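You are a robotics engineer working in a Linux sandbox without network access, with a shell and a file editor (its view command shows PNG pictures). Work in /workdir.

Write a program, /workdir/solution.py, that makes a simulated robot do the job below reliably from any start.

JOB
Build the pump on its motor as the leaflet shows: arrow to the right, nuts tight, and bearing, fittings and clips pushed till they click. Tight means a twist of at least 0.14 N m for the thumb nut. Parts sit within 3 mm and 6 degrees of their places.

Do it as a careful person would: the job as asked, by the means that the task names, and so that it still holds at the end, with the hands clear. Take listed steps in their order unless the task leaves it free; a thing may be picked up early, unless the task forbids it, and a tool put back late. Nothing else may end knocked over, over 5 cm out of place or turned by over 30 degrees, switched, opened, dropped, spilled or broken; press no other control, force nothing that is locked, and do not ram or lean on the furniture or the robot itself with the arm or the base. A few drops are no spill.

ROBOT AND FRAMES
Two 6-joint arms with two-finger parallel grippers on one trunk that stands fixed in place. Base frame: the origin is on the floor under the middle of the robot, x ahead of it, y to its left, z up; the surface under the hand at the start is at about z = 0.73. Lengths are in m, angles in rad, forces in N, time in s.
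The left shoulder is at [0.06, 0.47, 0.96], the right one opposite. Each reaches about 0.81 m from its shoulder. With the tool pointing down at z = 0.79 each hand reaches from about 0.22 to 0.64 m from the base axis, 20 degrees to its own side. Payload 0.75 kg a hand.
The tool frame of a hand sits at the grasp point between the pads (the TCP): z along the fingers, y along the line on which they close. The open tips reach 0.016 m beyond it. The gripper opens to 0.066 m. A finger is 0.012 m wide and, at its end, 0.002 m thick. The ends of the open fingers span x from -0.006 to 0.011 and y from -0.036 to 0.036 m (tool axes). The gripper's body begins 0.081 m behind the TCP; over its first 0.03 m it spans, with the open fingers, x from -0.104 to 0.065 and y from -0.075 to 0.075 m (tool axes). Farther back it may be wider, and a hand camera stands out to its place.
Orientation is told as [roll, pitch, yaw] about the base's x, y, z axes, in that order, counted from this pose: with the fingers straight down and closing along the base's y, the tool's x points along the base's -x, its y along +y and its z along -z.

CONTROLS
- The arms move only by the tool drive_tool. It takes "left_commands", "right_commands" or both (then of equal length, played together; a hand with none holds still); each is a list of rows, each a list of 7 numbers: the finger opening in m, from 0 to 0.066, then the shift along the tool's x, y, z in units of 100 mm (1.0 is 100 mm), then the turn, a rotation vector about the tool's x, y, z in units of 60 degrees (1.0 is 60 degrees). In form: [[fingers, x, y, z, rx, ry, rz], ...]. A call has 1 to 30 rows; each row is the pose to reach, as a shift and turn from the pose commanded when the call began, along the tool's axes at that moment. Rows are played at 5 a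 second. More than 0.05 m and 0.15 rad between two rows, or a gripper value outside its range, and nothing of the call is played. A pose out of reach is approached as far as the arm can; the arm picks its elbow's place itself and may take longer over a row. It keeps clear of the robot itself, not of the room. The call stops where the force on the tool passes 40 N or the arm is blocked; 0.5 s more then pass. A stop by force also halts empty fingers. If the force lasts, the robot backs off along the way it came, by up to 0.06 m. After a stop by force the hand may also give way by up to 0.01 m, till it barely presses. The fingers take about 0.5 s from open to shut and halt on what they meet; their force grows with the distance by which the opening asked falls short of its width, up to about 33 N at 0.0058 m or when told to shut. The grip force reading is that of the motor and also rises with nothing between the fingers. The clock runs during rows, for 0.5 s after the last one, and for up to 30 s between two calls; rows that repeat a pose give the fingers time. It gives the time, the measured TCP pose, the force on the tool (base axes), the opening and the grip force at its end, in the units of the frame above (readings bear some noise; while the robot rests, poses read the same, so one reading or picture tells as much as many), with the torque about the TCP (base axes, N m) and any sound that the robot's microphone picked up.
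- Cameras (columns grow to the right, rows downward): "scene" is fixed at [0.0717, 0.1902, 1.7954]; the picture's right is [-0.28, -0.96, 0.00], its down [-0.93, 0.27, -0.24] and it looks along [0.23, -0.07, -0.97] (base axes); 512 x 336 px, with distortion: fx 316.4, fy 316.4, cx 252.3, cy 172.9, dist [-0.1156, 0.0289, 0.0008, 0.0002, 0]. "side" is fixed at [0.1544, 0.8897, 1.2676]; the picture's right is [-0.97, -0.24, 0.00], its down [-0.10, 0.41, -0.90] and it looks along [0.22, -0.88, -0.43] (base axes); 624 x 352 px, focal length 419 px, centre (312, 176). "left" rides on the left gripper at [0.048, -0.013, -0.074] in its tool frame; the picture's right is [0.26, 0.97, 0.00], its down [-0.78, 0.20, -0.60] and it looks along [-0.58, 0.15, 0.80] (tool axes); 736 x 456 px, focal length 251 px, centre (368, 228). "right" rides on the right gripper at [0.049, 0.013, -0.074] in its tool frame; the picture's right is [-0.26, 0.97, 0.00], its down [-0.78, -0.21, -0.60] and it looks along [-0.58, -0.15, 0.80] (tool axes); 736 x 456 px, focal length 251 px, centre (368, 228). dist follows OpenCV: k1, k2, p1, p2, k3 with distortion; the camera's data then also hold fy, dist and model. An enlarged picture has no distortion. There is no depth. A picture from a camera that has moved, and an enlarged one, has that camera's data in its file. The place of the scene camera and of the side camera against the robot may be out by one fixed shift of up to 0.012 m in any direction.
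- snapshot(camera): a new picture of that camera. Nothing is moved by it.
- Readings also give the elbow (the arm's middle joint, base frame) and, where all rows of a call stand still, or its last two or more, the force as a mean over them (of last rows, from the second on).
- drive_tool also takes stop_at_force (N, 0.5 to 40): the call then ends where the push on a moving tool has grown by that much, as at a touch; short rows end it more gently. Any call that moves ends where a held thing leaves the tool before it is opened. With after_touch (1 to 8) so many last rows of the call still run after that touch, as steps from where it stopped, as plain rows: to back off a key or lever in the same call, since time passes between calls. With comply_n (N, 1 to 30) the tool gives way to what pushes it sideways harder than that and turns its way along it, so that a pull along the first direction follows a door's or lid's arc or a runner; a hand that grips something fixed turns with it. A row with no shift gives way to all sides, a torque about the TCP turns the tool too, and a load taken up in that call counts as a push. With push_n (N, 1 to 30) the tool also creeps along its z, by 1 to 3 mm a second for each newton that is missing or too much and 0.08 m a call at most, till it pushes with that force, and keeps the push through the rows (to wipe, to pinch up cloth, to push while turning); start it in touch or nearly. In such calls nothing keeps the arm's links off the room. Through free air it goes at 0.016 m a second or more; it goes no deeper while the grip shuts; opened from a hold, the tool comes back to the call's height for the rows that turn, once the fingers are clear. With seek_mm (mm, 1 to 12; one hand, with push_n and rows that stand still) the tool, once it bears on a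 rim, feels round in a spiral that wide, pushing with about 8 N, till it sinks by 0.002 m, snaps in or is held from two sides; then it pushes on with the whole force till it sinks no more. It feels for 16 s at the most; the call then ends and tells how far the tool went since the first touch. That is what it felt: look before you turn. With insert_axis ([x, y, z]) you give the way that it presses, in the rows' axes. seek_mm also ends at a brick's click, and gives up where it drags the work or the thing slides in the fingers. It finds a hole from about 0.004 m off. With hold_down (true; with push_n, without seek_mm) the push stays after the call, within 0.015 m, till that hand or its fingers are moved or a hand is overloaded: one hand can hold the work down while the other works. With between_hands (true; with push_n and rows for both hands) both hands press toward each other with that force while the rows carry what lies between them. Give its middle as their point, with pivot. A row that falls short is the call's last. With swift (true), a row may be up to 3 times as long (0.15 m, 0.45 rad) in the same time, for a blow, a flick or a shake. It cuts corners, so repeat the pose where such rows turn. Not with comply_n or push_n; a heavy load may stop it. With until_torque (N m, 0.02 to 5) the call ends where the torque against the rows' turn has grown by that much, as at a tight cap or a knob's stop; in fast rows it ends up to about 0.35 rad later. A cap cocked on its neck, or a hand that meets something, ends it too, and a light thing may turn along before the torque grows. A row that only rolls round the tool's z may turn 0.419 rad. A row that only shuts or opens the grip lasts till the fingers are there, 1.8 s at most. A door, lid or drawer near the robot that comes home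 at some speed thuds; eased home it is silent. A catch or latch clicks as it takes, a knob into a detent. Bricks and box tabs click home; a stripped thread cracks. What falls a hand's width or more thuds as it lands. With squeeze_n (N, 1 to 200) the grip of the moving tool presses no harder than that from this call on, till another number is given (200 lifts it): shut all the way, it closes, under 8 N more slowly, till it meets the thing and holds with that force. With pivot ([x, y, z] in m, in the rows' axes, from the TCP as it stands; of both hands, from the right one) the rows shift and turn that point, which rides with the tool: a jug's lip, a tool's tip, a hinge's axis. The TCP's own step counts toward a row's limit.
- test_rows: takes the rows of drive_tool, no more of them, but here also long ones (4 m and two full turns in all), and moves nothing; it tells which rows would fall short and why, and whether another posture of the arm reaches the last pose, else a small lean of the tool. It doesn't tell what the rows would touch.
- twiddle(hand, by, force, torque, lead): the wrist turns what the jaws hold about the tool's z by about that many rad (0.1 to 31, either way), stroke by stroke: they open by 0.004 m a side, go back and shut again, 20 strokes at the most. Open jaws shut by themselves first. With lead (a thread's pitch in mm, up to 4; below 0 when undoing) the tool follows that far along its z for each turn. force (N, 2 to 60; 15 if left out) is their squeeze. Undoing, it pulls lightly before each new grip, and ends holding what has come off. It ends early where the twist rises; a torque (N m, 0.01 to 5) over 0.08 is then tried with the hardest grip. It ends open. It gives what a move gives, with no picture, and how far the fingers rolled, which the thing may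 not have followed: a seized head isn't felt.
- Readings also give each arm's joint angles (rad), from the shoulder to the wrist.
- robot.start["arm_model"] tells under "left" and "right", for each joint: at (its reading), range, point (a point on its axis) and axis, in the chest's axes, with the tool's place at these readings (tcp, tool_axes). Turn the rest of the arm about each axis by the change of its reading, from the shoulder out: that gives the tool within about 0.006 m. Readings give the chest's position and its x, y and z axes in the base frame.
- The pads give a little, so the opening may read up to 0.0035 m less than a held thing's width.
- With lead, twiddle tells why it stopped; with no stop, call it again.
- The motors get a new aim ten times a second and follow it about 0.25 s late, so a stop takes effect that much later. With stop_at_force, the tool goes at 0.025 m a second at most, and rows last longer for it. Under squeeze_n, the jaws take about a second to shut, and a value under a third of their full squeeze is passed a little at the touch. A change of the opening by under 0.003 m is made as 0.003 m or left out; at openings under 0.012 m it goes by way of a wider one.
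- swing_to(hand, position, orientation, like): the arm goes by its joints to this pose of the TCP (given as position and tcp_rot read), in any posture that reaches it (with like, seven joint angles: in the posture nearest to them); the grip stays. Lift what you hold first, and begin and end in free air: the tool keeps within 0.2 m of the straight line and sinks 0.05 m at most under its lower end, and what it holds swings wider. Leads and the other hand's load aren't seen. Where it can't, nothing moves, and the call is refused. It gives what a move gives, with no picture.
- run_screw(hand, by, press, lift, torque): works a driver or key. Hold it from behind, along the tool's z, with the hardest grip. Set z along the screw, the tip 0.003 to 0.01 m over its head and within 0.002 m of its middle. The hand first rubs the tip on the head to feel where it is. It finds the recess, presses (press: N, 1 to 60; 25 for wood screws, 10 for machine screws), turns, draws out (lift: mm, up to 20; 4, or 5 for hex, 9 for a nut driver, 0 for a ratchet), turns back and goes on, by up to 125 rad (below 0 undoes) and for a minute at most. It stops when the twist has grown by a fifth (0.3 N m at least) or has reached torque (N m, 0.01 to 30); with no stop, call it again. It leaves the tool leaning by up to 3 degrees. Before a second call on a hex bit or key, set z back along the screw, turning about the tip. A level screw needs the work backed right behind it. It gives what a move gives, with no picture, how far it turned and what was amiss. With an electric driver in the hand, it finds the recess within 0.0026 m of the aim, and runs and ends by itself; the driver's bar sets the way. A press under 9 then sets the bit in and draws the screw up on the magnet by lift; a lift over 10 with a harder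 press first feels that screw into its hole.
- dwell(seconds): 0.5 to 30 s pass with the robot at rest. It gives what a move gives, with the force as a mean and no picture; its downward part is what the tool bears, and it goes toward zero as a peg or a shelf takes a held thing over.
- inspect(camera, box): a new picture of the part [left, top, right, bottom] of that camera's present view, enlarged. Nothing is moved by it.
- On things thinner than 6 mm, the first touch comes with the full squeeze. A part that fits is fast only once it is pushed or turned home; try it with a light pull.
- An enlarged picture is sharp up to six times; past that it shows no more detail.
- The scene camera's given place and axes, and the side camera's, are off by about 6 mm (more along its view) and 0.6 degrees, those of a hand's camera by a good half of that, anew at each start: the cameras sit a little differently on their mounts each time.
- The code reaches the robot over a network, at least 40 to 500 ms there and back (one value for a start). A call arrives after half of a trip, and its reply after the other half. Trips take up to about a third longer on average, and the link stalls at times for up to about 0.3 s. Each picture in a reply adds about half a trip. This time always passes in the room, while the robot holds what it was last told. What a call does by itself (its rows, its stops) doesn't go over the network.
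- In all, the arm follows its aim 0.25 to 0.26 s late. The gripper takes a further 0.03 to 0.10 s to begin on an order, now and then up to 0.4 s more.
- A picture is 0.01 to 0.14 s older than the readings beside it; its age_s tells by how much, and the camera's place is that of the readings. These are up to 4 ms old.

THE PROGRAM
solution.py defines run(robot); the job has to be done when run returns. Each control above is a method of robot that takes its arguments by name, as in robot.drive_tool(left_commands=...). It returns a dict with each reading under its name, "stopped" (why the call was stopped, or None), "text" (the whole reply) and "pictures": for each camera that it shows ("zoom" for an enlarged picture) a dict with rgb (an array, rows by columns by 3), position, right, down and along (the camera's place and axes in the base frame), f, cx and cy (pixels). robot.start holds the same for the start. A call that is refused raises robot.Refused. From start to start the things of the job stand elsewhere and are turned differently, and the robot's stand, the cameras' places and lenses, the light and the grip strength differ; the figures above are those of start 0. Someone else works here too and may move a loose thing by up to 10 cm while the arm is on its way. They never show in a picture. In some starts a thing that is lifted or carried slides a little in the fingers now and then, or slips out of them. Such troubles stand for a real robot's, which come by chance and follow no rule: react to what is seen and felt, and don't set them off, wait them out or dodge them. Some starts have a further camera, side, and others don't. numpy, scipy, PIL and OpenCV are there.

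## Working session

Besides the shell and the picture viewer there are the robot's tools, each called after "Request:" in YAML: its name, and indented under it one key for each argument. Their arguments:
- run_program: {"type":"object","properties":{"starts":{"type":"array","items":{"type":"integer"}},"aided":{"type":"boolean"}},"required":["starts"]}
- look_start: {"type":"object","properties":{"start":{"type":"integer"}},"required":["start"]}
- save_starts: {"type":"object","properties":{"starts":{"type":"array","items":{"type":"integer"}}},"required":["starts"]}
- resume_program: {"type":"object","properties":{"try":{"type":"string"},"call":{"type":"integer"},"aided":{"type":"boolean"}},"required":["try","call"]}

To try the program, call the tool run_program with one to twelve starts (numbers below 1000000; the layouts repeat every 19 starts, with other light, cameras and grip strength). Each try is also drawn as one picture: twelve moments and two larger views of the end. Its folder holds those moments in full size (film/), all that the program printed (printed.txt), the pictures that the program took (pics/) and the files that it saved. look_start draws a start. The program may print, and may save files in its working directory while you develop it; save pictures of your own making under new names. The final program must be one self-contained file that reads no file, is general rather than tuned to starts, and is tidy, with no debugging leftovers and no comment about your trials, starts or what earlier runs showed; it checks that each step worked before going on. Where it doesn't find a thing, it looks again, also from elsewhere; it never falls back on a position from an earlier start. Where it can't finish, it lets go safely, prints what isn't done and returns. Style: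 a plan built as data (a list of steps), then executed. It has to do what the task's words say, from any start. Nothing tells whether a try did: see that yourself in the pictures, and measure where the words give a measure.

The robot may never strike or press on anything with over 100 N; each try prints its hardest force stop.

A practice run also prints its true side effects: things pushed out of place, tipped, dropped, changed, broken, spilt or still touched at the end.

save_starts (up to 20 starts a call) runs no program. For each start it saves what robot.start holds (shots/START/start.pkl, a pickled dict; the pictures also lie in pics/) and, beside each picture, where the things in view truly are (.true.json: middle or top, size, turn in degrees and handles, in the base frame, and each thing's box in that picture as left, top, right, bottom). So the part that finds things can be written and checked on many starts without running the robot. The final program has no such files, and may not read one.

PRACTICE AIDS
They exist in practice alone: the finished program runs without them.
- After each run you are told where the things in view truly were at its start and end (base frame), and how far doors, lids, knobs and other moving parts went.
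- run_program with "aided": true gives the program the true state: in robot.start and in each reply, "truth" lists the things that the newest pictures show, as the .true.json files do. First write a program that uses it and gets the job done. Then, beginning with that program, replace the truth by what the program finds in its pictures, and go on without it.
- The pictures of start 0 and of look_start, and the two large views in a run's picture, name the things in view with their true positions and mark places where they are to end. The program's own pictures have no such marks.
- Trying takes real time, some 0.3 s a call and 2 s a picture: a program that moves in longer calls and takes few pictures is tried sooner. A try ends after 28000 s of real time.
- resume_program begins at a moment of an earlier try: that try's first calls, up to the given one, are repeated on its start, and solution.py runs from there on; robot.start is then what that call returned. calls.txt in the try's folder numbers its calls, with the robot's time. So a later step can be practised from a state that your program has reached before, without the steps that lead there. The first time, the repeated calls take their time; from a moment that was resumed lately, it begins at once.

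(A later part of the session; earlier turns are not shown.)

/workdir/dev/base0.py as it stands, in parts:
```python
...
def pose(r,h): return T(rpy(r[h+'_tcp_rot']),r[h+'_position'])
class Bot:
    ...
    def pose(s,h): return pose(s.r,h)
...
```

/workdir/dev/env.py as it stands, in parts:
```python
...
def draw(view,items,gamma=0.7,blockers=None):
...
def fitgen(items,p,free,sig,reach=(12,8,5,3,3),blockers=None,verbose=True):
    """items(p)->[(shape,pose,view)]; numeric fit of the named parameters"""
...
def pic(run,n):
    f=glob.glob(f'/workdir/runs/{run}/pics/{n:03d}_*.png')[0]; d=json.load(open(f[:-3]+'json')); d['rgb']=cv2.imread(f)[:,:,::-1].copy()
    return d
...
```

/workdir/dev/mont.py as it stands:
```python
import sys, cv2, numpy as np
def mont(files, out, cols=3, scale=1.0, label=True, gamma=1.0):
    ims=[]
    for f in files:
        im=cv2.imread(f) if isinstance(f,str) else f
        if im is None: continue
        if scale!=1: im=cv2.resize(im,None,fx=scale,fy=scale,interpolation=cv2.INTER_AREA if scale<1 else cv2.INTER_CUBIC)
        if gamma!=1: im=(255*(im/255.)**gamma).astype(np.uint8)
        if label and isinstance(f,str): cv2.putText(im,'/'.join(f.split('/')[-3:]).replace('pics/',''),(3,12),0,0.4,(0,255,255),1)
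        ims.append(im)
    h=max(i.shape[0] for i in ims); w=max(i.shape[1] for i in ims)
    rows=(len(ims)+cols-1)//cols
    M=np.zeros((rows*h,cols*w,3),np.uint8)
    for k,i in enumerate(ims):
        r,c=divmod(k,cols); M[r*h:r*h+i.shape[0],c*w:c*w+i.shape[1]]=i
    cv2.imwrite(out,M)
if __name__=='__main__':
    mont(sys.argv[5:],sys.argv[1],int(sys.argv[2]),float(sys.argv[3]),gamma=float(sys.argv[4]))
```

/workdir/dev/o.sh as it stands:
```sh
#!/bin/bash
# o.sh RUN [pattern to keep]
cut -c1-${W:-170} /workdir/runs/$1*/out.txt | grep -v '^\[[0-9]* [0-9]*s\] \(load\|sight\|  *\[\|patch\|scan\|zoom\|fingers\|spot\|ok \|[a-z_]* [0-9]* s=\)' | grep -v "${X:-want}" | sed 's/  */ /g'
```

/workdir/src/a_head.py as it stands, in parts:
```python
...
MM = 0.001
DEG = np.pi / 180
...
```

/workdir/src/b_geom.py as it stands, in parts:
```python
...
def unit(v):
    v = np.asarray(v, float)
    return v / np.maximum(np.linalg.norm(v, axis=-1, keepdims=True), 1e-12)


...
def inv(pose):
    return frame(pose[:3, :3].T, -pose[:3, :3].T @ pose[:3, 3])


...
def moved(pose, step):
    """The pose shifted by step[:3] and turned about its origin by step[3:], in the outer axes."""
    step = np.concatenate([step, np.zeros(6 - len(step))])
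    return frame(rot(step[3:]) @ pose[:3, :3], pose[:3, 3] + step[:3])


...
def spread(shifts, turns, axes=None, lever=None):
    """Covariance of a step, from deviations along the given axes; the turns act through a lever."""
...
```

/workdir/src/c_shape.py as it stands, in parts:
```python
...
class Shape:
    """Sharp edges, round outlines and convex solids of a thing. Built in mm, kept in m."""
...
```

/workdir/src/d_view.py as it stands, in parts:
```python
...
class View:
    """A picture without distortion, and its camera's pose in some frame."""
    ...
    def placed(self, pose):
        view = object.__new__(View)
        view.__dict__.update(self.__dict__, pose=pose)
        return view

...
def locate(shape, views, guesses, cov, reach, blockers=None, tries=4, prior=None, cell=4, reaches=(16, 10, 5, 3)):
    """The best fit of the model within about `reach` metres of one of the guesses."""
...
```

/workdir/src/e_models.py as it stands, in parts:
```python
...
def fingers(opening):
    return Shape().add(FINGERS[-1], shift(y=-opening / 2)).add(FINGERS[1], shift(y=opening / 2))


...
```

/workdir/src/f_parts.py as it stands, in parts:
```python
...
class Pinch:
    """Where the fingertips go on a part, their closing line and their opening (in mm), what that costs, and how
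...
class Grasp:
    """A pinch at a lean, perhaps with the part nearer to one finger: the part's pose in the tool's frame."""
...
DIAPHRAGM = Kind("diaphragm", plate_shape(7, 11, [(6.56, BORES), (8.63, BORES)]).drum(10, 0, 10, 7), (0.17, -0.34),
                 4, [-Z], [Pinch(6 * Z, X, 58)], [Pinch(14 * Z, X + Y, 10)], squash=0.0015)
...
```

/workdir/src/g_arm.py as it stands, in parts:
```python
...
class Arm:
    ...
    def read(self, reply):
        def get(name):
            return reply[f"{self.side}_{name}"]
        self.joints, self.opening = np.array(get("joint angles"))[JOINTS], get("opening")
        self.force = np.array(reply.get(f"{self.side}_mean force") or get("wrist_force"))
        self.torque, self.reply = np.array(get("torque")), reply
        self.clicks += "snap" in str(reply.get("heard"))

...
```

```bash
cd /workdir; grep -l "STEP diaphragm" runs/*/out.txt | while read f; do echo == $f; sed -n '/STEP diaphragm/,/STEP [^d]/p' $f | grep 'J \|LEG\|CHECK\|SETBACK\| grip' | cut -c1-150 | sed 's/  */ /g' | head -14; done | head -150
```

```text
== runs/023_start0/out.txt
[183 159s] LEG diaphragm left 30 True 0.89 [611.08 382.3 735.88] [457.07 0.57 836.19]
[195 177s] grip 0.0522 3.2
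[206 206s] SETBACK the diaphragm can't be made out in the fingers
[210 219s] SETBACK the diaphragm can't be made out in the fingers
[213 224s] SETBACK the diaphragm can't be made out in the fingers
[217 232s] SETBACK the diaphragm can't be made out in the fingers
== runs/024_start0/out.txt
[183 128s] LEG diaphragm left 30 True 0.89 [611.08 382.3 735.88] [457.07 0.57 836.19]
[193 144s] grip 0.0563 1.3
[217 194s] CHECK diaphragm [-0.21 -0.48 0.82 -0.32 0.03 -0.14]
== runs/030_start2/out.txt
[171 281s] SETBACK there is no way to take the diaphragm
[172 282s] SETBACK there is no way to take the diaphragm
[173 283s] SETBACK there is no way to take the diaphragm
[174 285s] SETBACK there is no way to take the diaphragm
[175 286s] SETBACK there is no way to take the diaphragm
[176 288s] SETBACK there is no way to take the diaphragm
== runs/031_start2/out.txt
[161 255s] LEG diaphragm left 7 True 1.09 [595.58 180.89 737.02] [460.69 146.4 841.36]
[173 270s] grip 0.0563 1.1
[177 280s] J [-1.4 1.7 73.1 -1.5 0.8 -0.5] F [ 0. 0. -0.]
[179 283s] J [-0.2 0.1 59.8 1.4 -0.6 0.4] F [-0. -0. -0.]
[181 287s] J [ 0.4 -0.6 50.5 0.6 -0.4 -0.5] F [ 0. -0. -0.]
[183 291s] J [ 0.6 -0.7 11.4 -0.3 0.6 -0.4] F [ 0. 0. -1.]
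[185 294s] J [ 0.1 -1.5 10.2 0.8 0.8 -0.3] F [-1. 1. 1.]
[188 298s] CHECK diaphragm [ 0.58 -0.01 0.89 -0.2 -0.04 -0.07]
== runs/031_start4/out.txt
[200 317s] LEG diaphragm left 45 True 3.33 [645.11 92.86 736.18] [514.66 1. 842.61]
[213 334s] grip 0.0563 0.9
[218 348s] J [-1.6 0.2 75.2 -0.1 0.3 0.4] F [-2. 3. -2.]
[220 351s] J [-0.1 2.5 56.4 0.2 -0. -0.5] F [ 1. -3. -0.]
[222 355s] J [ 0.9 0.7 56.7 0.5 -0.4 -0.1] F [-1. 3. 0.]
[224 358s] J [ 0.9 -1.1 48.7 1.4 -2.6 -0.2] F [-0. 1. -1.]
[226 365s] J [ 0.4 -1.4 3.6 8. 0.1 -0.4] F [ 0. -0. 0.]
[229 370s] CHECK diaphragm [ 0.07 -0.05 0.03 -0.11 -0.48 0.05]
== runs/038_start0/out.txt
[153 199s] LEG diaphragm left 22 True 1.06 [611.37 383.09 734.61] [456.86 1.19 842.6 ]
[162 211s] grip 0.0563 1.0
[166 221s] J [-5.8 -3.3 70.3 0.1 0.1 -0.9] F [-3. 3. -1.] [([0.454, -0.002, 0.914], 0.0, 1)]
[168 223s] J [ 2.7 0.5 74.8 -0.3 -0.4 0.4] F [ 0. -1. 0.] [([0.463, 0.002, 0.918], 1.0, 1)]
[170 226s] J [ 1.8 0.5 61. -0.2 -0.1 0.1] F [ 1. -2. -0.] [([0.462, 0.002, 0.905], 1.0, 1)]
[172 228s] J [ 1.5 0.9 60.7 -0.2 -0. 0.2] F [ 3. -2. 1.] [([0.461, 0.002, 0.904], 1.0, 1)]
[174 231s] J [ 1.5 1.7 59.4 0.1 0.1 0.2] F [ 0. -0. 0.] [([0.461, 0.003, 0.903], 1.0, 1)]
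[176 234s] J [-0.5 0.5 59.1 0.2 0.2 0.1] F [ 1. -0. -1.] [([0.459, 0.002, 0.903], 1.0, 1)]
[178 236s] J [ 0.3 -1. 51.6 -1.5 0. -0.3] F [ 1. -2. 0.] [([0.46, 0.0, 0.895], 0.0, 1)]
[180 241s] J [-0.2 -2.4 3.2 -7.5 0.8 -0.6] F [0. 0. 0.] [([0.46, 0.0, 0.847], 0.0, 6)]
[183 244s] CHECK diaphragm [-0.16 -0.28 0.16 -0.28 0.16 -0.35]
== runs/038_start12/out.txt
[159 186s] LEG diaphragm left 30 True 1.27 [656.38 448.6 735.77] [462.96 155.79 842.09]
[168 196s] grip 0.0562 1.2
[172 206s] J [-3.2 5. 69. 0.6 0.1 -0.9] F [-0. -1. 0.] [([0.453, 0.147, 0.912], 89.0, 1)]
[174 209s] J [ 1.2 -0.9 72. -0.2 -0. 0.1] F [ 1. -0. -1.] [([0.459, 0.151, 0.915], 90.0, 1)]
[176 211s] J [ 0.5 -0.6 60.4 -0.3 0.1 -0.2] F [ 0. -1. 0.] [([0.459, 0.15, 0.904], 90.0, 1)]
[178 214s] J [ 0.1 -0.6 51.9 -0.8 0.3 -0.4] F [ 2. 0. -0.] [([0.459, 0.15, 0.895], 90.0, 0)]
[180 218s] J [ 0.9 -1.3 4. -6.5 -0.9 0.1] F [ 2. -1. -1.] [([0.46, 0.15, 0.848], 90.0, 9)]
[183 221s] CHECK diaphragm [ 0.36 0.53 0.23 -0.07 -0.3 -0.38]
== runs/044_start0/out.txt
[153 264s] LEG diaphragm left 22 True 0.98 [614.34 382.25 735.17] [457.31 0.73 842.37]
[164 280s] grip 0.0563 1.1
[169 297s] J [-1.7 -2.2 73.7 -0.5 -0.3 -0.3] F [-1. 1. -1.] [([0.458, -0.001, 0.917], 0.0, 1)]
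[171 301s] J [-0.4 -0.4 59.8 0.3 -0.2 -0.2] F [-1. 1. -1.] [([0.459, 0.001, 0.903], 0.0, 2)]
[173 304s] J [ 0.2 0. 47.8 2.9 -1.2 -0.3] F [-1. -1. -0.] [([0.46, 0.001, 0.891], 0.0, 4)]
[175 310s] J [-0.4 -0.1 0.8 2.2 0.4 -0.5] F [ 0. -0. -0.] [([0.46, 0.001, 0.844], 0.0, 3)]
[178 315s] CHECK diaphragm [-0.29 0.91 0.04 -0.1 -0.07 -0.16]
== runs/044_start12/out.txt
[181 276s] LEG diaphragm left -7 True 0.92 [655.73 448.3 734.48] [463.18 155.86 842.22]
[191 290s] grip 0.0562 0.8
[196 309s] J [-0.6 2.5 73.3 0.1 0.1 -0.5] F [-0. -0. -0.] [([0.457, 0.149, 0.916], -90.0, 2)]
[198 312s] J [ 0.5 -0.9 54.9 0.3 -0. 0.1] F [ 2. -1. 1.] [([0.46, 0.15, 0.897], -89.0, 2)]
[200 315s] J [-0.1 -1.4 50.2 -5.5 0.4 -0.1] F [ 2. -2. 0.] [([0.46, 0.15, 0.892], -90.0, 5)]
[202 320s] J [-0.6 -1.2 3.2 -3.9 2.3 -0.2] F [ 1. -0. -0.] [([0.461, 0.15, 0.844], -90.0, 4)]
[205 324s] CHECK diaphragm [ 0.83 -0.18 1.06 0.09 0.22 0.27]
== runs/046_start23/out.txt
[172 246s] LEG diaphragm left 45 True 3.41 [643.1 94.41 734.83] 0.0
[186 263s] grip 0.0562 0.8
[190 272s] J [-0.3 -0.2 72.6 -0.1 0.1 -0. ] F [ 1. -1. -1.] [([0.51, 0.002, 0.916], 90.0, 0)]
[192 275s] J [-0.4 0.4 59.7 0. 0. -0.1] F [ 4. -2. -0.] [([0.509, 0.003, 0.903], 90.0, 1)]
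[194 278s] J [ 0.5 -0.7 53.3 -0.6 0.4 -0.7] F [ 0. -1. 1.] [([0.511, 0.002, 0.897], 90.0, 0)]
[196 280s] J [ 2. -1. 53.4 -0.5 0.7 -0.1] F [ 1. -1. 2.] [([0.512, 0.001, 0.896], 90.0, 1)]
[198 283s] J [ 2.8 1.6 59.2 -0.1 -0. -0.1] F [ 2. -1. -0.] [([0.513, 0.002, 0.902], 90.0, 0)]
[200 285s] J [ 0.7 0.5 59.8 0.3 0. 0.2] F [ 1. -1. -1.] [([0.511, 0.001, 0.902], 91.0, 0)]
[202 289s] J [ 0.2 1.1 51.5 12.5 -1.6 -0.1] F [ 2. -1. -1.] [([0.51, 0.0, 0.892], 91.0, 8)]
[204 293s] J [-2.2 -0.8 6.9 0.1 0.2 -0.1] F [-0. -0. -0.] [([0.51, 0.001, 0.888], 90.0, 14)]
[208 299s] SETBACK the left arm was stopped on its way
[227 341s] SETBACK the diaphragm isn't seen in its place
[272 405s] SETBACK no diaphragm can be found
[336 481s] SETBACK no diaphragm can be found
== runs/046_start34/out.txt
[177 270s] LEG diaphragm right 7 True 0.48 [ 652.05 -390.84 735.92] 0.0
[193 289s] grip 0.0563 1.2
[198 303s] J [ 0.5 3.6 70.7 0.1 -0.3 -0. ] F [ 2. 2. -0.] [([0.511, -0.196, 0.914], 179.0, 2)]
[200 306s] J [-0.2 -0.3 71.6 -0. 0. 0. ] F [-0. -1. -0.] [([0.51, -0.2, 0.915], 180.0, 2)]
[202 309s] J [ 0.9 -0.1 60. 0.1 -0.3 0.1] F [ 0. 0. -1.] [([0.511, -0.2, 0.903], 180.0, 2)]
[204 312s] J [-0.3 -1.6 49.1 -3.5 -0.9 0.6] F [ 1. 0. -1.] [([0.51, -0.201, 0.893], 180.0, 2)]
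[206 316s] J [ 0. -2.3 11.6 -11.6 -1.6 0.8] F [ 2. 1. -1.] [([0.51, -0.201, 0.854], -180.0, 10)]
[208 321s] J [ 0.1 -0.5 10. -3. -0.5 0.4] F [1. 0. 0.] [([0.51, -0.2, 0.853], 180.0, 3)]
[211 326s] CHECK diaphragm [-0.47 -0.14 0.69 0. -0.2 -0.23]
```

```bash
cd /workdir; sed -n '/STEP diaphragm/,/SETBACK/p' runs/023_start0/out.txt | grep -v 'want\|patch\|     \[' | cut -c1-170; ls runs/023_start0/pics | tail -30 | tr '\n' ' '; ls runs/046_start23/pics | sed -n 195,240p | tr '\n' ' '; cat dev/env.py
```

```text
[183 159s] STEP diaphragm
[183 159s] LEG diaphragm left 30 True 0.89 [611.08 382.3  735.88] [457.07   0.57 836.19]
[187 168s] scan 60 [ 4.54  0.19 -0.32]
[188 168s] sight 61 s=0.87 z=0.5 n=747 [611.49 381.38 730.05]
[190 171s] sight 62 s=0.84 z=0.7 n=741 [611.17 382.2  729.51]
[190 171s]    miss [13.74 -0.18 22.88]
[192 173s] sight 63 s=0.80 z=0.3 n=748 [611.93 382.13 730.09]
[192 173s]    miss [ 0.08 -2.16  0.63]
[194 175s] sight 64 s=0.79 z=0.5 n=753 [611.72 382.01 729.57]
[194 175s]    miss [-0.08  0.79  0.37]
[195 177s]    grip 0.0522 3.2
[197 181s] load 65 s=0.41 z=1.9 n=717 [ 3.86 -0.37 22.45]
[197 181s]    held [-1.46 -1.17  0.88  0.4  -0.21  0.26] [-1.54 -0.37  1.25  0.43 -0.3   0.47]
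[200 193s] load 66 s=0.53 z=3.0 n=593 [ 2.54 -0.08 24.47]
[200 193s] sight 67 s=0.72 z=0.8 n=446 [457.35   0.81 732.88]
[200 193s]    JOINT [ 1.32 -2.07 71.93 -0.95  1.61 -1.02] F [ 1.6 -1.3  0.1] 52.2
[202 197s] load 68 s=0.54 z=2.5 n=654 [ 1.25  0.32 26.49]
[202 197s] sight 69 s=0.72 z=1.2 n=363 [456.89  -0.07 733.07]
[202 197s]    JOINT [-0.02 -0.   55.56 -0.79  0.06 -0.02] F [-1.2  1.3  0.6] 52.2
[204 201s] load 70 s=0.53 z=1.0 n=681 [ 0.58  0.41 26.75]
[204 201s] sight 71 s=0.69 z=1.3 n=312 [457.25   1.2  731.78]
[204 201s]    JOINT [ 2.18 -1.38 51.78 -3.08 -0.42  0.15] F [1.  0.1 1.9] 52.2
[206 206s] load 72 s=0.10 z=2.2 n=651 [-0.99  1.06 27.57]
[206 206s] load 73 s=0.23 z=1.8 n=208 [ 3.8   0.61 21.44]
[206 206s] SETBACK the diaphragm can't be made out in the fingers
229_zoom.json 229_zoom.png 231_zoom.json 231_zoom.png 233_zoom.json 233_zoom.png 236_zoom.json 236_zoom.png 240_zoom.json 240_zoom.png 242_zoom.json 242_zoom.png 244_zoom.json 244_zoom.png 246_zoom.json 246_zoom.png 247_zoom.json 247_zoom.png 251_zoom.json 251_zoom.png 252_zoom.json 252_zoom.png 254_zoom.json 254_zoom.png 255_zoom.json 255_zoom.png 258_zoom.json 258_zoom.png 259_zoom.json 259_zoom.png 200_zoom.json 200_zoom.png 205_left.json 205_left.png 206_zoom.json 206_zoom.png 208_zoom.json 208_zoom.png 210_zoom.json 210_zoom.png 212_zoom.json 212_zoom.png 215_zoom.json 215_zoom.png 218_zoom.json 218_zoom.png 220_zoom.json 220_zoom.png 222_zoom.json 222_zoom.png 225_zoom.json 225_zoom.png 227_zoom.json 227_zoom.png 229_zoom.json 229_zoom.png 231_zoom.json 231_zoom.png 233_zoom.json 233_zoom.png 235_zoom.json 235_zoom.png 239_zoom.json 239_zoom.png 241_zoom.json 241_zoom.png 242_zoom.json 242_zoom.png 244_zoom.json 244_zoom.png 248_zoom.json 248_zoom.png 251_zoom.json 251_zoom.png 255_zoom.json 255_zoom.png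 import glob,sys,pickle,os,json,time
for _f in sorted(glob.glob('/workdir/src/*.py')):
    exec(compile(open(_f).read(),_f,'exec'),globals())
np.set_printoptions(precision=3,suppress=True,linewidth=170)
sys.path.insert(0,'/workdir/dev')
from mont import mont
def draw(view,items,gamma=0.7,blockers=None):
    im=(255*(view.rgb[:,:,::-1]/255.)**gamma).astype(np.uint8).copy()
    for shape,pose in items:
        t=Trace(shape,pose,view,blockers).search(3)
        if not len(t.points): continue
        m,w=t.misses(pose,1.5)
        for p,ww in zip(t.pixels,w):
            cv2.circle(im,(int(p[0]*16),int(p[1]*16)),20,(0,255,0) if ww>0.3 else (255,0,255),-1,cv2.LINE_AA,4)
    return im
def loadlog(n):
    d=glob.glob(f'/workdir/runs/{n:03d}_*')[0]
    return pickle.load(open(d+'/log.pkl','rb'))
def zooms(log): return [r['pictures']['zoom'] for n,k,r in log if n=='inspect']
def fitparams(build,params,free,views,poses,cov,iters=4,reach=(12,8,5,3,3),blockers=None,sig=2.0):
    """joint fit of shape parameters and one pose per view"""
    params=dict(params); p0=dict(params); pri=list(poses); poses=list(poses); hold=np.linalg.inv(cov)
    for R in reach:
        sh=build(**params); alts=[build(**{**params,k:params[k]+1e-3}) for k in free]
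        n=len(free); N=n+6*len(views)
        data=[]
        for v,P in zip(views,poses):
            t=Trace(sh,P,v,blockers,spacing=3).search(R); eye=apply(inv(P),v.pose[:3,3])
            base=sh.outline(eye)[0]
            D=np.array([(a.outline(eye)[0][t.index]-t.points)/1e-3 if len(a.outline(eye)[0])==len(base) else 0*t.points for a in alts]).reshape(n,len(t.index),3)
            data.append((t,t.points.copy(),D))
        dp=np.zeros(n)
        for scale in np.geomspace(.6*R,max(.25*R,.8),6):
            H=np.zeros((N,N)); g=np.zeros(N); H[:n,:n]+=np.eye(n)/sig**2; g[:n]+=np.array([p0[k]-params[k] for k in free]-dp)/sig**2
            for i,(t,pts,D) in enumerate(data):
                t.points=pts+np.tensordot(dp,D,1); P=poses[i]
                m,w=t.misses(P,scale); J=t.jacobian(P); Jp=np.einsum('ij,kij->ik',J[:,:3]@P[:3,:3],D)
                A=np.zeros((len(m),N)); A[:,:n]=Jp; A[:,n+6*i:n+6*i+6]=J
                H+=(A.T*w)@A/scale**2; g+=(A.T*w)@m/scale**2
                s=slice(n+6*i,n+6*i+6); H[s,s]+=hold; g[s]+=hold@gap(pri[i],P)
            d=np.linalg.solve(H,g); dp+=d[:n]
            poses=[moved(P,d[n+6*i:n+6*i+6]) for i,P in enumerate(poses)]
        for k,x in zip(free,dp): params[k]+=x
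    sd=np.sqrt(np.diag(np.linalg.inv(H))[:n])
    print(', '.join(f'{k}={params[k]:.2f}({s:.2f})' for k,s in zip(free,sd)))
    return params,poses
def fitgen(items,p,free,sig,reach=(12,8,5,3,3),blockers=None,verbose=True):
    """items(p)->[(shape,pose,view)]; numeric fit of the named parameters"""
    p=dict(p); p0=dict(p); s=np.array([sig.get(k,2.) if isinstance(sig,dict) else sig for k in free])
    for R in reach:
        base=items(p); alts=[items({**p,k:p[k]+1e-3}) for k in free]; data=[]
        for i,(sh,P,v) in enumerate(base):
            t=Trace(sh,P,v,blockers,spacing=3).search(R)
            if not len(t.points): continue
            J=np.zeros((len(t.points),len(free))); n0=len(sh.outline(apply(inv(P),v.pose[:3,3]))[0])
            for j,a in enumerate(alts):
                sh2,P2,v2=a[i]; o=sh2.outline(apply(inv(P2),v2.pose[:3,3]))[0]
                if len(o)==n0: J[:,j]=((v2.project(apply(P2,o[t.index]))[0]-t.pixels)*t.normals).sum(1)/1e-3
            data.append((t,P,J,t.offsets.copy()))
        dp=np.zeros(len(free))
        for scale in np.geomspace(.6*R,max(.25*R,.8),7):
            H=np.diag(1/s**2); g=(np.array([p0[k]-p[k] for k in free])-dp)/s**2; W=[]
            for t,P,J,o in data:
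                t.offsets=o-(J@dp)[:,None]; m,w=t.misses(P,scale); H=H+(J.T*w)@J/scale**2; g=g+(J.T*w)@m/scale**2; W.append(w.mean())
            dp+=np.linalg.solve(H,g)
        for k,x in zip(free,dp): p[k]+=x
    sd=np.sqrt(np.diag(np.linalg.inv(H)))
    if verbose: print(', '.join(f'{k}={p[k]:.2f}({x:.2f})' for k,x in zip(free,sd)),'| support',np.round(W,2))
    return p
def P6(p,n): return frame(rot(np.array([p[n+k] for k in 'abc'])*DEG),np.array([p[n+k] for k in 'xyz'])*MM)
def scatter(xs,ys,title='',size=(310,230),cols=None,lines=False):
    im=np.full((size[1],size[0],3),255,np.uint8); xs=np.asarray(xs,float); ys=np.asarray(ys,float)
    x0,x1,y0,y1=xs.min(),xs.max()+1e-9,ys.min(),ys.max()+1e-9
    P=lambda x,y:(int(10+(x-x0)/(x1-x0)*(size[0]-20)),int(size[1]-10-(y-y0)/(y1-y0)*(size[1]-35)))
    cv2.line(im,P(0,y0),P(0,y1),(200,200,200)); cv2.line(im,P(x0,0),P(x1,0),(200,200,200))
    for k,(x,y) in enumerate(zip(xs,ys)):
        cv2.circle(im,P(x,y),2,cols[k] if cols is not None else (0,0,0),-1)
        if lines and k: cv2.line(im,P(xs[k-1],ys[k-1]),P(x,y),(150,150,150))
    cv2.putText(im,f'{title} x[{x0:.1f},{x1:.1f}] y[{y0:.1f},{y1:.1f}]',(3,12),0,.38,(0,0,180),1); cv2.rectangle(im,(0,0),size,(0,0,0))
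    return im
def note(*a): pass
def keep_scan(*a): pass
log=print
def bends(*a): pass
def tr(*a): return []
KK=np.array([1000]*3+[57.3]*3)
def unpack(p):
    v=object.__new__(View); v.__dict__.update(rgb=cv2.imdecode(p[0],1),f=p[1],centre=p[2],pose=p[3],size=np.array([736,456]),cache={}); return v
def truth(s):
    out={}
    for f in glob.glob(f'/workdir/shots/{s%19}/pics/*.true.json'):
        for t in json.load(open(f))['things']: out[(t['name'],tuple(t['centre']))]=t
    return list(out.values())
def pic(run,n):
    f=glob.glob(f'/workdir/runs/{run}/pics/{n:03d}_*.png')[0]; d=json.load(open(f[:-3]+'json')); d['rgb']=cv2.imread(f)[:,:,::-1].copy()
    return d
KN={k.name:k for k in KINDS}
def trace_move(*a): pass
def state(path):
    class R: pass
    d=pickle.load(open(path,'rb')); r=R(); r.start=d['start']; w=Workshop(r); T=lambda t:t and Thing(KN[t[0]],t[1],t[2])
    w.errors.__dict__.update(d['E']); w.bench.things=[T(t) for t in d['things']]; w.bench.nearest=d.get('nearest',.25); w.eyes.built={k:T(t) for k,t in d['built'].items()}; w.eyes.rebuild()
    if d['leaflet']: w.bench.furnish(Shape().solid(d['leaflet'][0]/MM))
    for a,x in zip(w.arms,d['arms']): a.friction.__dict__.update(x['fr']); a.aim,a.jaws,a.camera,a.held=x['aim'],x['jaws'],x['camera'],T(x['held'])
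    return w
def on_pump(w,run,n,shape=None):
    """view posed in the motor frame"""
    v=View(pic(run,n)); M=w.errors.motor()
    f=locate(shape or w.eyes.pump,[v],[moved(M,(0,0,0,*t)) for t in tilts(4*DEG)],spread(.03,5*DEG),.04,tries=6)
    return v.placed(inv(f.pose)@v.pose),f.support
def setback(w,e): print('SETBACK',e)
```

```bash
cd /workdir; F=runs/023_start0/fits; ls $F | sed -n 60,72p | tr '\n' ' '; python3 dev/mont.py dev/m.png 2 1 1.0 $F/*064_* $F/*065_* $F/*066_* $F/*070_*; sed -n 190,200p runs/023_start0/calls.txt | cut -c1-160; sed -n 183,203p runs/046_start23/calls.txt | cut -c1-140
```

```text
0060_scan.jpg 0061_sight.jpg 0062_sight.jpg 0063_sight.jpg 0064_sight.jpg 0065_load.jpg 0066_load.jpg 0067_sight.jpg 0068_load.jpg 0069_sight.jpg 0070_load.jpg 0071_sight.jpg 0072_load.jpg 190 364.6 s inspect
191 367.4 s drive_tool
192 367.8 s inspect
193 370.0 s drive_tool
194 370.4 s inspect
195 372.8 s drive_tool
196 375.7 s drive_tool
197 376.0 s inspect
198 383.9 s drive_tool
199 386.1 s drive_tool
200 386.5 s inspect
183 275.5 s inspect
184 277.2 s drive_tool
185 277.2 s inspect
186 278.7 s drive_tool
187 281.3 s drive_tool
188 281.3 s inspect
189 287.5 s drive_tool
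190 287.5 s inspect
191 289.7 s drive_tool
192 289.7 s inspect
193 292.3 s drive_tool
194 292.3 s inspect
195 294.7 s drive_tool
196 294.7 s inspect
197 296.7 s drive_tool
198 296.7 s inspect
199 298.5 s drive_tool
200 298.5 s inspect
201 300.9 s drive_tool
202 300.9 s inspect
203 304.8 s drive_tool
```

View /workdir/dev/m.png

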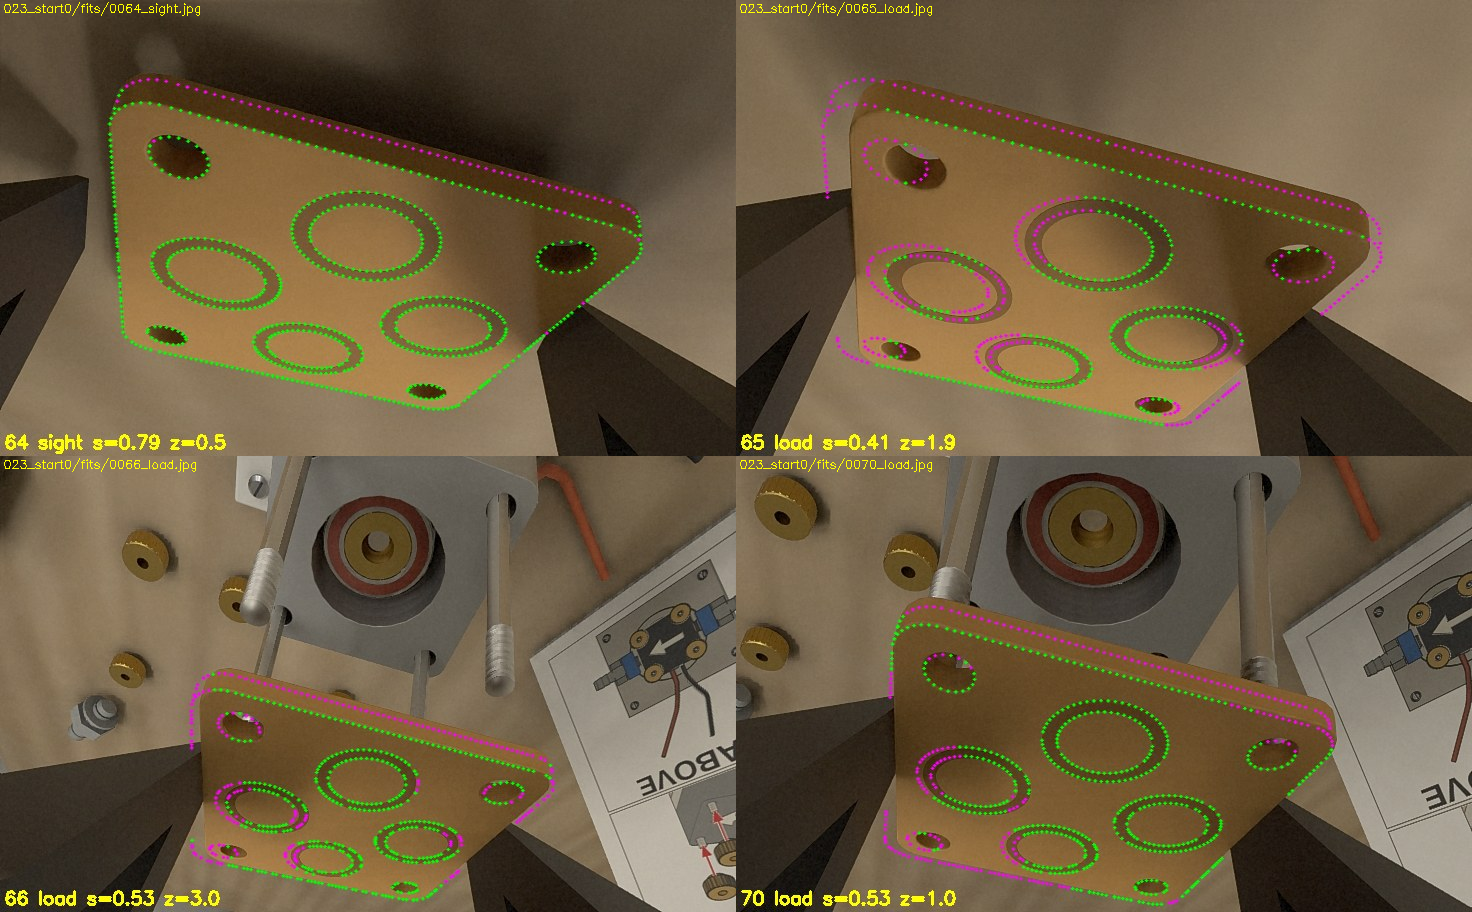

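```bash
cd /workdir; cat > dev/t57.py <<'E'
exec(open('/workdir/dev/env.py').read())
import copy
def squeezed(shape,S):
    s=Shape(); s.points=shape.points*S; s.tangents=unit(shape.tangents*S)
    M=np.diag([*S,1]); s.solids=[p@np.linalg.inv(M) for p in shape.solids]; s.hulls=[h*S for h in shape.hulls]
    return s
def go(run,n,side,cam,guess):
    v=View(pic(run,n)); v=v.placed(cam)
    def items(p): return [(squeezed(DIAPHRAGM.shape,np.array([1+p['sx']/100,1+p['sy']/100,1+p['sz']/100])),moved(guess,np.array([p['x']*MM,p['y']*MM,p['z']*MM,p['a']*DEG,p['b']*DEG,p['c']*DEG])),v)]
    return v,items
run=sys.argv[1]; st=pickle.load(open(glob.glob(f'/workdir/runs/{run}/state_bearing_housing.pkl')[0],'rb')); a=st['arms'][int(sys.argv[2])]; cam=a['camera']
lean=float(sys.argv[3]); g=Grasp(Pinch(6*Z,X,58),lean*DEG).pose
ims=[]
for n in map(int,sys.argv[4:]):
    v=View(pic(run,n)).placed(cam)
    f=locate(DIAPHRAGM.shape,[v],[g],spread(.004,3*DEG),.006,fingers(.056)); 
    v,items=go(run,n,0,cam,f.pose); p=dict(sx=0,sy=0,sz=0,x=0,y=0,z=0,a=0,b=0,c=0)
    print(n,'rigid',f.pose[:3,3]*1000,round(f.support,2))
    p=fitgen(items,p,list('xyzabc')+['sx','sz'],dict(sx=8,sz=5),reach=(20,12,8,5,3,3),blockers=fingers(.056)); sh,P,_=items(p)[0]; print('    ->',P[:3,3]*1000)
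    ims.append(draw(v,[(sh,P)],blockers=fingers(.056)))
cv2.imwrite('/workdir/dev/m.png',np.vstack([np.hstack(ims[k:k+2]) for k in range(0,len(ims)//2*2,2)][:2]))
E
python3 dev/t57.py 046_start23 0 45 185 188 190 192 194 198 200; ls runs/023_start0/*.pkl; python3 dev/t57.py 023_start0 0 30 194 197 200 202
```

```text
runs/023_start0/state_bearing.pkl
runs/023_start0/state_bearing_housing.pkl
runs/023_start0/state_setback.pklTraceback (most recent call last):
  File "/workdir/dev/t57.py", line 15, in <module>
    v=View(pic(run,n)).placed(cam)
           ~~~^^^^^^^
  File "<string>", line 95, in pic
IndexError: list index out of range
Traceback (most recent call last):
  File "/workdir/dev/t57.py", line 15, in <module>
    v=View(pic(run,n)).placed(cam)
           ~~~^^^^^^^
  File "<string>", line 95, in pic
IndexError: list index out of range
```

```bash
cd /workdir; ls runs/046_start23/pics/*.png | xargs -n1 basename | awk -F_ '$1>160 && $1<215' | tr '\n' ' '; echo;  ls runs/023_start0/pics/*.png | xargs -n1 basename | awk -F_ '$1>180 && $1<215' | tr '\n' ' '
```

```text
161_zoom.png 163_zoom.png 165_zoom.png 169_zoom.png 171_zoom.png 173_zoom.png 175_zoom.png 178_zoom.png 180_zoom.png 182_zoom.png 184_zoom.png 186_zoom.png 188_zoom.png 191_zoom.png 193_zoom.png 195_zoom.png 199_zoom.png 200_zoom.png 205_left.png 206_zoom.png 208_zoom.png 210_zoom.png 212_zoom.png 
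182_zoom.png 190_zoom.png 191_zoom.png 196_left.png 197_zoom.png 198_zoom.png 200_zoom.png 202_zoom.png 206_zoom.png 208_zoom.png 210_zoom.png 212_zoom.png 
```

```bash
cd /workdir; ls runs/046_start23/pics/*.png | xargs -n1 basename | awk -F_ '$1>203 && $1<245' | tr '\n' ' '; echo;  ls runs/023_start0/pics/*.png | xargs -n1 basename | awk -F_ '$1>194 && $1<235' | tr '\n' ' '; python3 dev/t57.py 046_start23 0 45 215 218 220 222 225 227 229 231;  python3 dev/t57.py 023_start0 0 30 202 206 208 210
```

```text
205_left.png 206_zoom.png 208_zoom.png 210_zoom.png 212_zoom.png 215_zoom.png 218_zoom.png 220_zoom.png 222_zoom.png 225_zoom.png 227_zoom.png 229_zoom.png 231_zoom.png 233_zoom.png 235_zoom.png 239_zoom.png 241_zoom.png 242_zoom.png 244_zoom.png 
196_left.png 197_zoom.png 198_zoom.png 200_zoom.png 202_zoom.png 206_zoom.png 208_zoom.png 210_zoom.png 212_zoom.png 215_zoom.png 217_zoom.png 220_zoom.png 221_zoom.png 226_left.png 227_zoom.png 229_zoom.png 231_zoom.png 233_zoom.png 215 rigid [ 8.99   0.267 20.864] 0.81
x=0.37(0.08), y=-0.29(0.04), z=-2.63(0.25), a=-0.10(0.04), b=0.14(0.04), c=-0.03(0.03), sx=-2.35(0.28), sz=-9.01(0.63) | support [0.69]
    -> [ 9.361 -0.024 18.237]
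218 rigid [ 8.282  0.275 22.742] 0.78
x=1.14(0.07), y=-0.38(0.03), z=-2.67(0.23), a=-0.18(0.04), b=0.59(0.04), c=-0.07(0.02), sx=-3.55(0.24), sz=-2.47(0.54) | support [0.75]
    -> [ 9.418 -0.108 20.071]
220 rigid [ 8.307  0.289 22.714] 0.81
x=0.94(0.12), y=-0.34(0.05), z=-2.32(0.38), a=-0.18(0.06), b=0.48(0.07), c=-0.05(0.04), sx=-3.18(0.41), sz=-2.37(0.91) | support [0.79]
    -> [ 9.243 -0.046 20.398]
222 rigid [ 8.279  0.253 22.745] 0.81
x=0.99(0.10), y=-0.30(0.04), z=-2.21(0.31), a=-0.27(0.05), b=0.50(0.05), c=-0.11(0.03), sx=-3.08(0.33), sz=-1.47(0.76) | support [0.8]
    -> [ 9.271 -0.044 20.533]
225 rigid [ 7.544  0.143 22.249] 0.8
x=0.99(0.09), y=-0.31(0.04), z=-2.24(0.28), a=-0.25(0.04), b=0.49(0.05), c=-0.09(0.03), sx=-3.13(0.30), sz=-1.83(0.68) | support [0.78]
    -> [ 8.536 -0.163 20.012]
227 rigid [ 6.033 -0.002 21.293] 0.8
x=1.14(0.10), y=-0.38(0.04), z=-2.43(0.29), a=-0.17(0.05), b=0.50(0.05), c=-0.06(0.03), sx=-3.51(0.31), sz=-1.82(0.70) | support [0.79]
    -> [ 7.171 -0.386 18.868]
229 rigid [ 5.865 -0.022 21.246] 0.81
x=1.07(0.11), y=-0.32(0.04), z=-2.15(0.31), a=-0.30(0.05), b=0.47(0.05), c=-0.12(0.03), sx=-3.21(0.34), sz=-1.15(0.74) | support [0.8]
    -> [ 6.93  -0.338 19.096]
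231 rigid [ 5.837 -0.02  21.253] 0.81
x=1.18(0.11), y=-0.37(0.04), z=-2.44(0.32), a=-0.29(0.05), b=0.54(0.05), c=-0.11(0.03), sx=-3.53(0.35), sz=-1.61(0.76) | support [0.8]
    -> [ 7.017 -0.386 18.817]
202 rigid [ 3.108 -1.273 19.326] 0.17
x=-0.55(0.43), y=0.18(0.15), z=0.97(0.78), a=-0.09(0.13), b=-0.43(0.27), c=-0.03(0.07), sx=1.36(0.98), sz=0.39(4.22) | support [0.13]
    -> [ 2.554 -1.092 20.297]
206 rigid [ 2.698 -1.79  19.506] 0.17
x=-0.68(0.39), y=0.26(0.13), z=0.90(0.71), a=0.01(0.12), b=-0.45(0.23), c=-0.03(0.06), sx=1.75(0.86), sz=-1.21(4.24) | support [0.13]
    -> [ 2.016 -1.533 20.402]
208 rigid [ 2.942 -1.767 19.402] 0.19
x=-0.81(0.40), y=0.61(0.13), z=-0.95(0.72), a=-0.93(0.13), b=-2.38(0.27), c=-0.39(0.07), sx=0.62(0.85), sz=1.31(4.44) | support [0.15]
    -> [ 2.134 -1.159 18.448]
210 rigid [ 2.892 -1.76  19.398] 0.18
x=-1.72(0.35), y=2.40(0.14), z=-0.19(0.68), a=-1.83(0.12), b=-3.76(0.24), c=-0.64(0.06), sx=6.95(0.85), sz=2.66(4.16) | support [0.18]
    -> [ 1.176  0.643 19.211]
```

```bash
cd /workdir; X='want\|mark\|BEND' W=190 dev/o.sh 046_start34 | sed -n '/STEP thumb nut 1/,/STEP thumb nut 2/p' | head -90
```

```text
[582 1135s] STEP thumb nut 1
[582 1136s] LEG thumb nut right 15 True 0.02 [ 609.62 -307.79 736.02] 0.0
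[593 1151s] miss [ 4.65 -2.06 23.04]
[595 1153s] miss [0.2 1.35 0.48]
[596 1154s] grip 0.0181 33.5
[598 1158s] held [ 0.07 -1.35 -0.09 -0.13 0.14 0.04] [ 0.28 0. 0.38 -0.14 0.23 0.04]
[601 1169s] J [-0.8 1.3 24.7 2.1 0.3 0. ] F [ 2. 2. -0.] [([0.533, -0.178, 0.923], 177.0, 1)]
[603 1173s] J [-1.2 1.7 11.6 0.1 0.1 -0. ] F [4. 2. 0.] [([0.534, -0.179, 0.91], 177.0, 2)]
[605 1176s] J [ 0.7 -0.6 13.7 0. -0.1 -0. ] F [ 2. 1. -1.] [([0.531, -0.178, 0.912], 177.0, 2)]
[607 1180s] J [-1.1 -0.6 5.1 -0. 0.3 -0. ] F [ 2. 0. -1.] [([0.532, -0.177, 0.904], 178.0, 3)]
[607 1180s] SETBACK the thumb nut 1 can't be turned on its stud
[608 1181s] SAVED setback3 call 608 clock None
[611 1187s] J [ 8.9 -2.4 24.1 -0.2 0. 0. ] F [1. 1. 0.] [([0.523, -0.182, 0.922], 177.0, 3)]
[613 1191s] J [-0.1 0.6 23.2 -0. 0.1 -0. ] F [4. 2. 1.] [([0.532, -0.178, 0.921], 178.0, 3)]
[615 1195s] J [-0.3 1.2 14.5 0.4 0.3 0. ] F [4. 2. 0.] [([0.533, -0.179, 0.913], 177.0, 2)]
[617 1198s] J [ 0.5 0. 15.6 -0.1 -0.1 0. ] F [ 0. -0. -1.] [([0.531, -0.178, 0.914], 177.0, 3)]
[619 1201s] J [-0.5 0.5 3.4 1.9 -0. 0. ] F [ 4. -0. 3.] [([0.532, -0.178, 0.902], 178.0, 0)]
[620 1210s] twist 0.56 0.014 [-1.1 -4.1 -6.9] [([0.532, -0.178, 0.901], -22.0, 0)]
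[623 1217s] STROKES right 0.0 48
[631 1234s] twist 0.8 0.015 [-0.4 1. 5.8] [([0.532, -0.178, 0.901], -107.0, 0)]
[632 1238s] twist 1.03 0.015 [0.3 0.3 2.3] [([0.532, -0.178, 0.901], 169.0, 0)]
[633 1242s] twist 1.26 0.005 [ 0.6 -1.1 1. ] [([0.532, -0.178, 0.901], 85.0, 0)]
[634 1246s] twist 1.48 0.046 [-5.7 -3.2 0.4] [([0.532, -0.178, 0.9], 7.0, 0)]
[640 1261s] twist 1.71 0.045 [ 0.1 0.6 -0.4] [([0.532, -0.178, 0.9], -77.0, 0)]
[641 1265s] twist 1.94 0.015 [-3.1 -3. 0.6] [([0.532, -0.178, 0.9], -161.0, 0)]
[642 1269s] twist 2.18 0.055 [-1.4 -0.1 1.2] [([0.532, -0.178, 0.9], 115.0, 0)]
[643 1274s] twist 2.39 0.015 [ 1.3 1.9 -0.1] [([0.532, -0.178, 0.9], 37.0, 0)]
[649 1291s] twist 2.63 0.015 [ 0.8 -0.1 -0.5] [([0.532, -0.178, 0.9], -47.0, 0)]
[650 1297s] twist 2.86 0.005 [-0.2 -1. 0.1] [([0.532, -0.178, 0.899], -132.0, 0)]
[651 1303s] twist 3.09 0.055 [-1.9 -0.2 -0.1] [([0.532, -0.178, 0.899], 144.0, 0)]
[652 1308s] twist 3.31 0.005 [2.6 0.7 3.2] [([0.532, -0.178, 0.899], 67.0, 0)]
[658 1325s] twist 3.54 0.005 [-1.7 -0.1 0.5] [([0.532, -0.178, 0.899], -17.0, 0)]
[659 1334s] twist 3.77 0.045 [0.9 0.7 0.9] [([0.532, -0.178, 0.899], -102.0, 0)]
[660 1345s] twist 4.01 0.025 [0.3 0.9 3. ] [([0.532, -0.178, 0.898], 174.0, 0)]
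[661 1356s] twist 4.22 0.015 [-1.6 -0.5 -0.6] [([0.532, -0.178, 0.898], 97.0, 0)]
[667 1382s] twist 4.45 0.015 [ 1.1 -0.2 0.3] [([0.532, -0.178, 0.898], 13.0, 0)]
[668 1392s] twist 4.69 0.025 [-1.9 -0.4 0.5] [([0.532, -0.178, 0.898], -71.0, 0)]
[669 1403s] twist 4.92 0.035 [ 0.2 -0.1 0.2] [([0.532, -0.178, 0.898], -156.0, 0)]
[670 1412s] twist 5.13 0.046 [3.9 0.9 0.3] [([0.532, -0.178, 0.898], 127.0, 0)]
[678 1437s] twist 5.37 0.035 [-3.5 -2.3 2.5] [([0.532, -0.178, 0.897], 40.0, 0)]
[679 1447s] twist 5.6 -0.005 [1.3 0.3 5.6] [([0.532, -0.178, 0.897], -44.0, 0)]
[680 1453s] twist 5.68 0.075 [-2.1 -2.8 0.3] [([0.532, -0.178, 0.897], -72.0, 0)]
[681 1458s] twist 5.76 0.035 [-2.9 -2.3 0.1] [([0.532, -0.178, 0.897], -100.0, 0)]
[682 1462s] twist 5.83 0.045 [-0.4 -0.5 4.9] [([0.532, -0.178, 0.897], -128.0, 0)]
[683 1467s] twist 5.91 0.096 [-2.4 -2.7 1. ] [([0.532, -0.178, 0.897], -156.0, 0)]
[684 1473s] twist 5.99 0.055 [-2.7 -1.3 0.4] [([0.532, -0.178, 0.897], 177.0, 0)]
[685 1477s] twist 6.05 0.154 [-0.6 -1.2 3.2] [([0.532, -0.178, 0.897], 169.0, 0)]
[693 1494s] twist 6.12 0.215 [-1.7 -1.2 0.4] [([0.532, -0.178, 0.897], 166.0, 0)]
[694 1498s] twist 6.16 0.105 [-0.9 0.7 -3.4] [([0.532, -0.178, 0.897], 166.0, 0)]
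[695 1502s] twist 6.2 0.255 [-1.8 -0.5 0.1] [([0.532, -0.178, 0.897], 166.0, 0)]
[698 1506s] TIGHT [0. 0. 0. 0. 0. 0.15 0.26] 6.202777777777777
[699 1507s] CHECK thumb nut 1 [ 0.33 0.15 -3.53 -0.34 -4.15 0. ]
[700 1508s] SAVED thumb_nut_1 call 700 clock None
[700 1508s] STEP thumb nut 2
[1051 2347s] STEP thumb nut 1
[1051 2348s] STROKES right 0.0 48
[1058 2363s] twist 6.08 0.215 [ 0. -0.5 -0.5] [([0.488, -0.178, 0.897], 85.0, 0), ([0.532, -0.222, 0.897], 78.0, 0), ([0.532, -0.178, 0.897], 162.0, 0), ([0.488, -0.222, 0.897], 42.0, 0)
[1059 2368s] twist 6.12 0.155 [-1.2 1.1 -2.6] [([0.488, -0.178, 0.897], 85.0, 0), ([0.532, -0.222, 0.897], 78.0, 0), ([0.532, -0.178, 0.897], 158.0, 0), ([0.488, -0.222, 0.897], 42.0, 0)
[1060 2372s] twist 6.16 0.125 [-2. 0.3 -2.8] [([0.488, -0.178, 0.897], 85.0, 0), ([0.532, -0.222, 0.897], 78.0, 0), ([0.532, -0.178, 0.897], 158.0, 0), ([0.488, -0.222, 0.897], 42.0, 0)
[1065 2387s] twist 6.23 0.155 [-4.2 -1.5 0. ] [([0.488, -0.178, 0.897], 85.0, 0), ([0.532, -0.222, 0.897], 78.0, 0), ([0.532, -0.178, 0.897], 157.0, 0), ([0.488, -0.222, 0.897], 42.0, 0)
[1066 2391s] twist 6.27 0.195 [-0.1 -0.1 -0.4] [([0.488, -0.178, 0.897], 85.0, 0), ([0.532, -0.222, 0.897], 78.0, 0), ([0.532, -0.178, 0.897], 157.0, 0), ([0.488, -0.222, 0.897], 42.0, 0)
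[1067 2396s] twist 6.31 0.105 [-1. -0.5 0.2] [([0.488, -0.178, 0.897], 85.0, 0), ([0.532, -0.222, 0.897], 78.0, 0), ([0.532, -0.178, 0.897], 157.0, 0), ([0.488, -0.222, 0.897], 42.0, 0)
[1070 2401s] TIGHT [0.21 0.2 ] 6.31111111111111
[1071 2402s] CHECK thumb nut 1 [-0.18 0.48 -3.15 -1.06 -4.02 0. ]
[1072 2403s] SAVED thumb_nut_1 call 1072 clock None
[1072 2403s] STEP thumb nut 2
```

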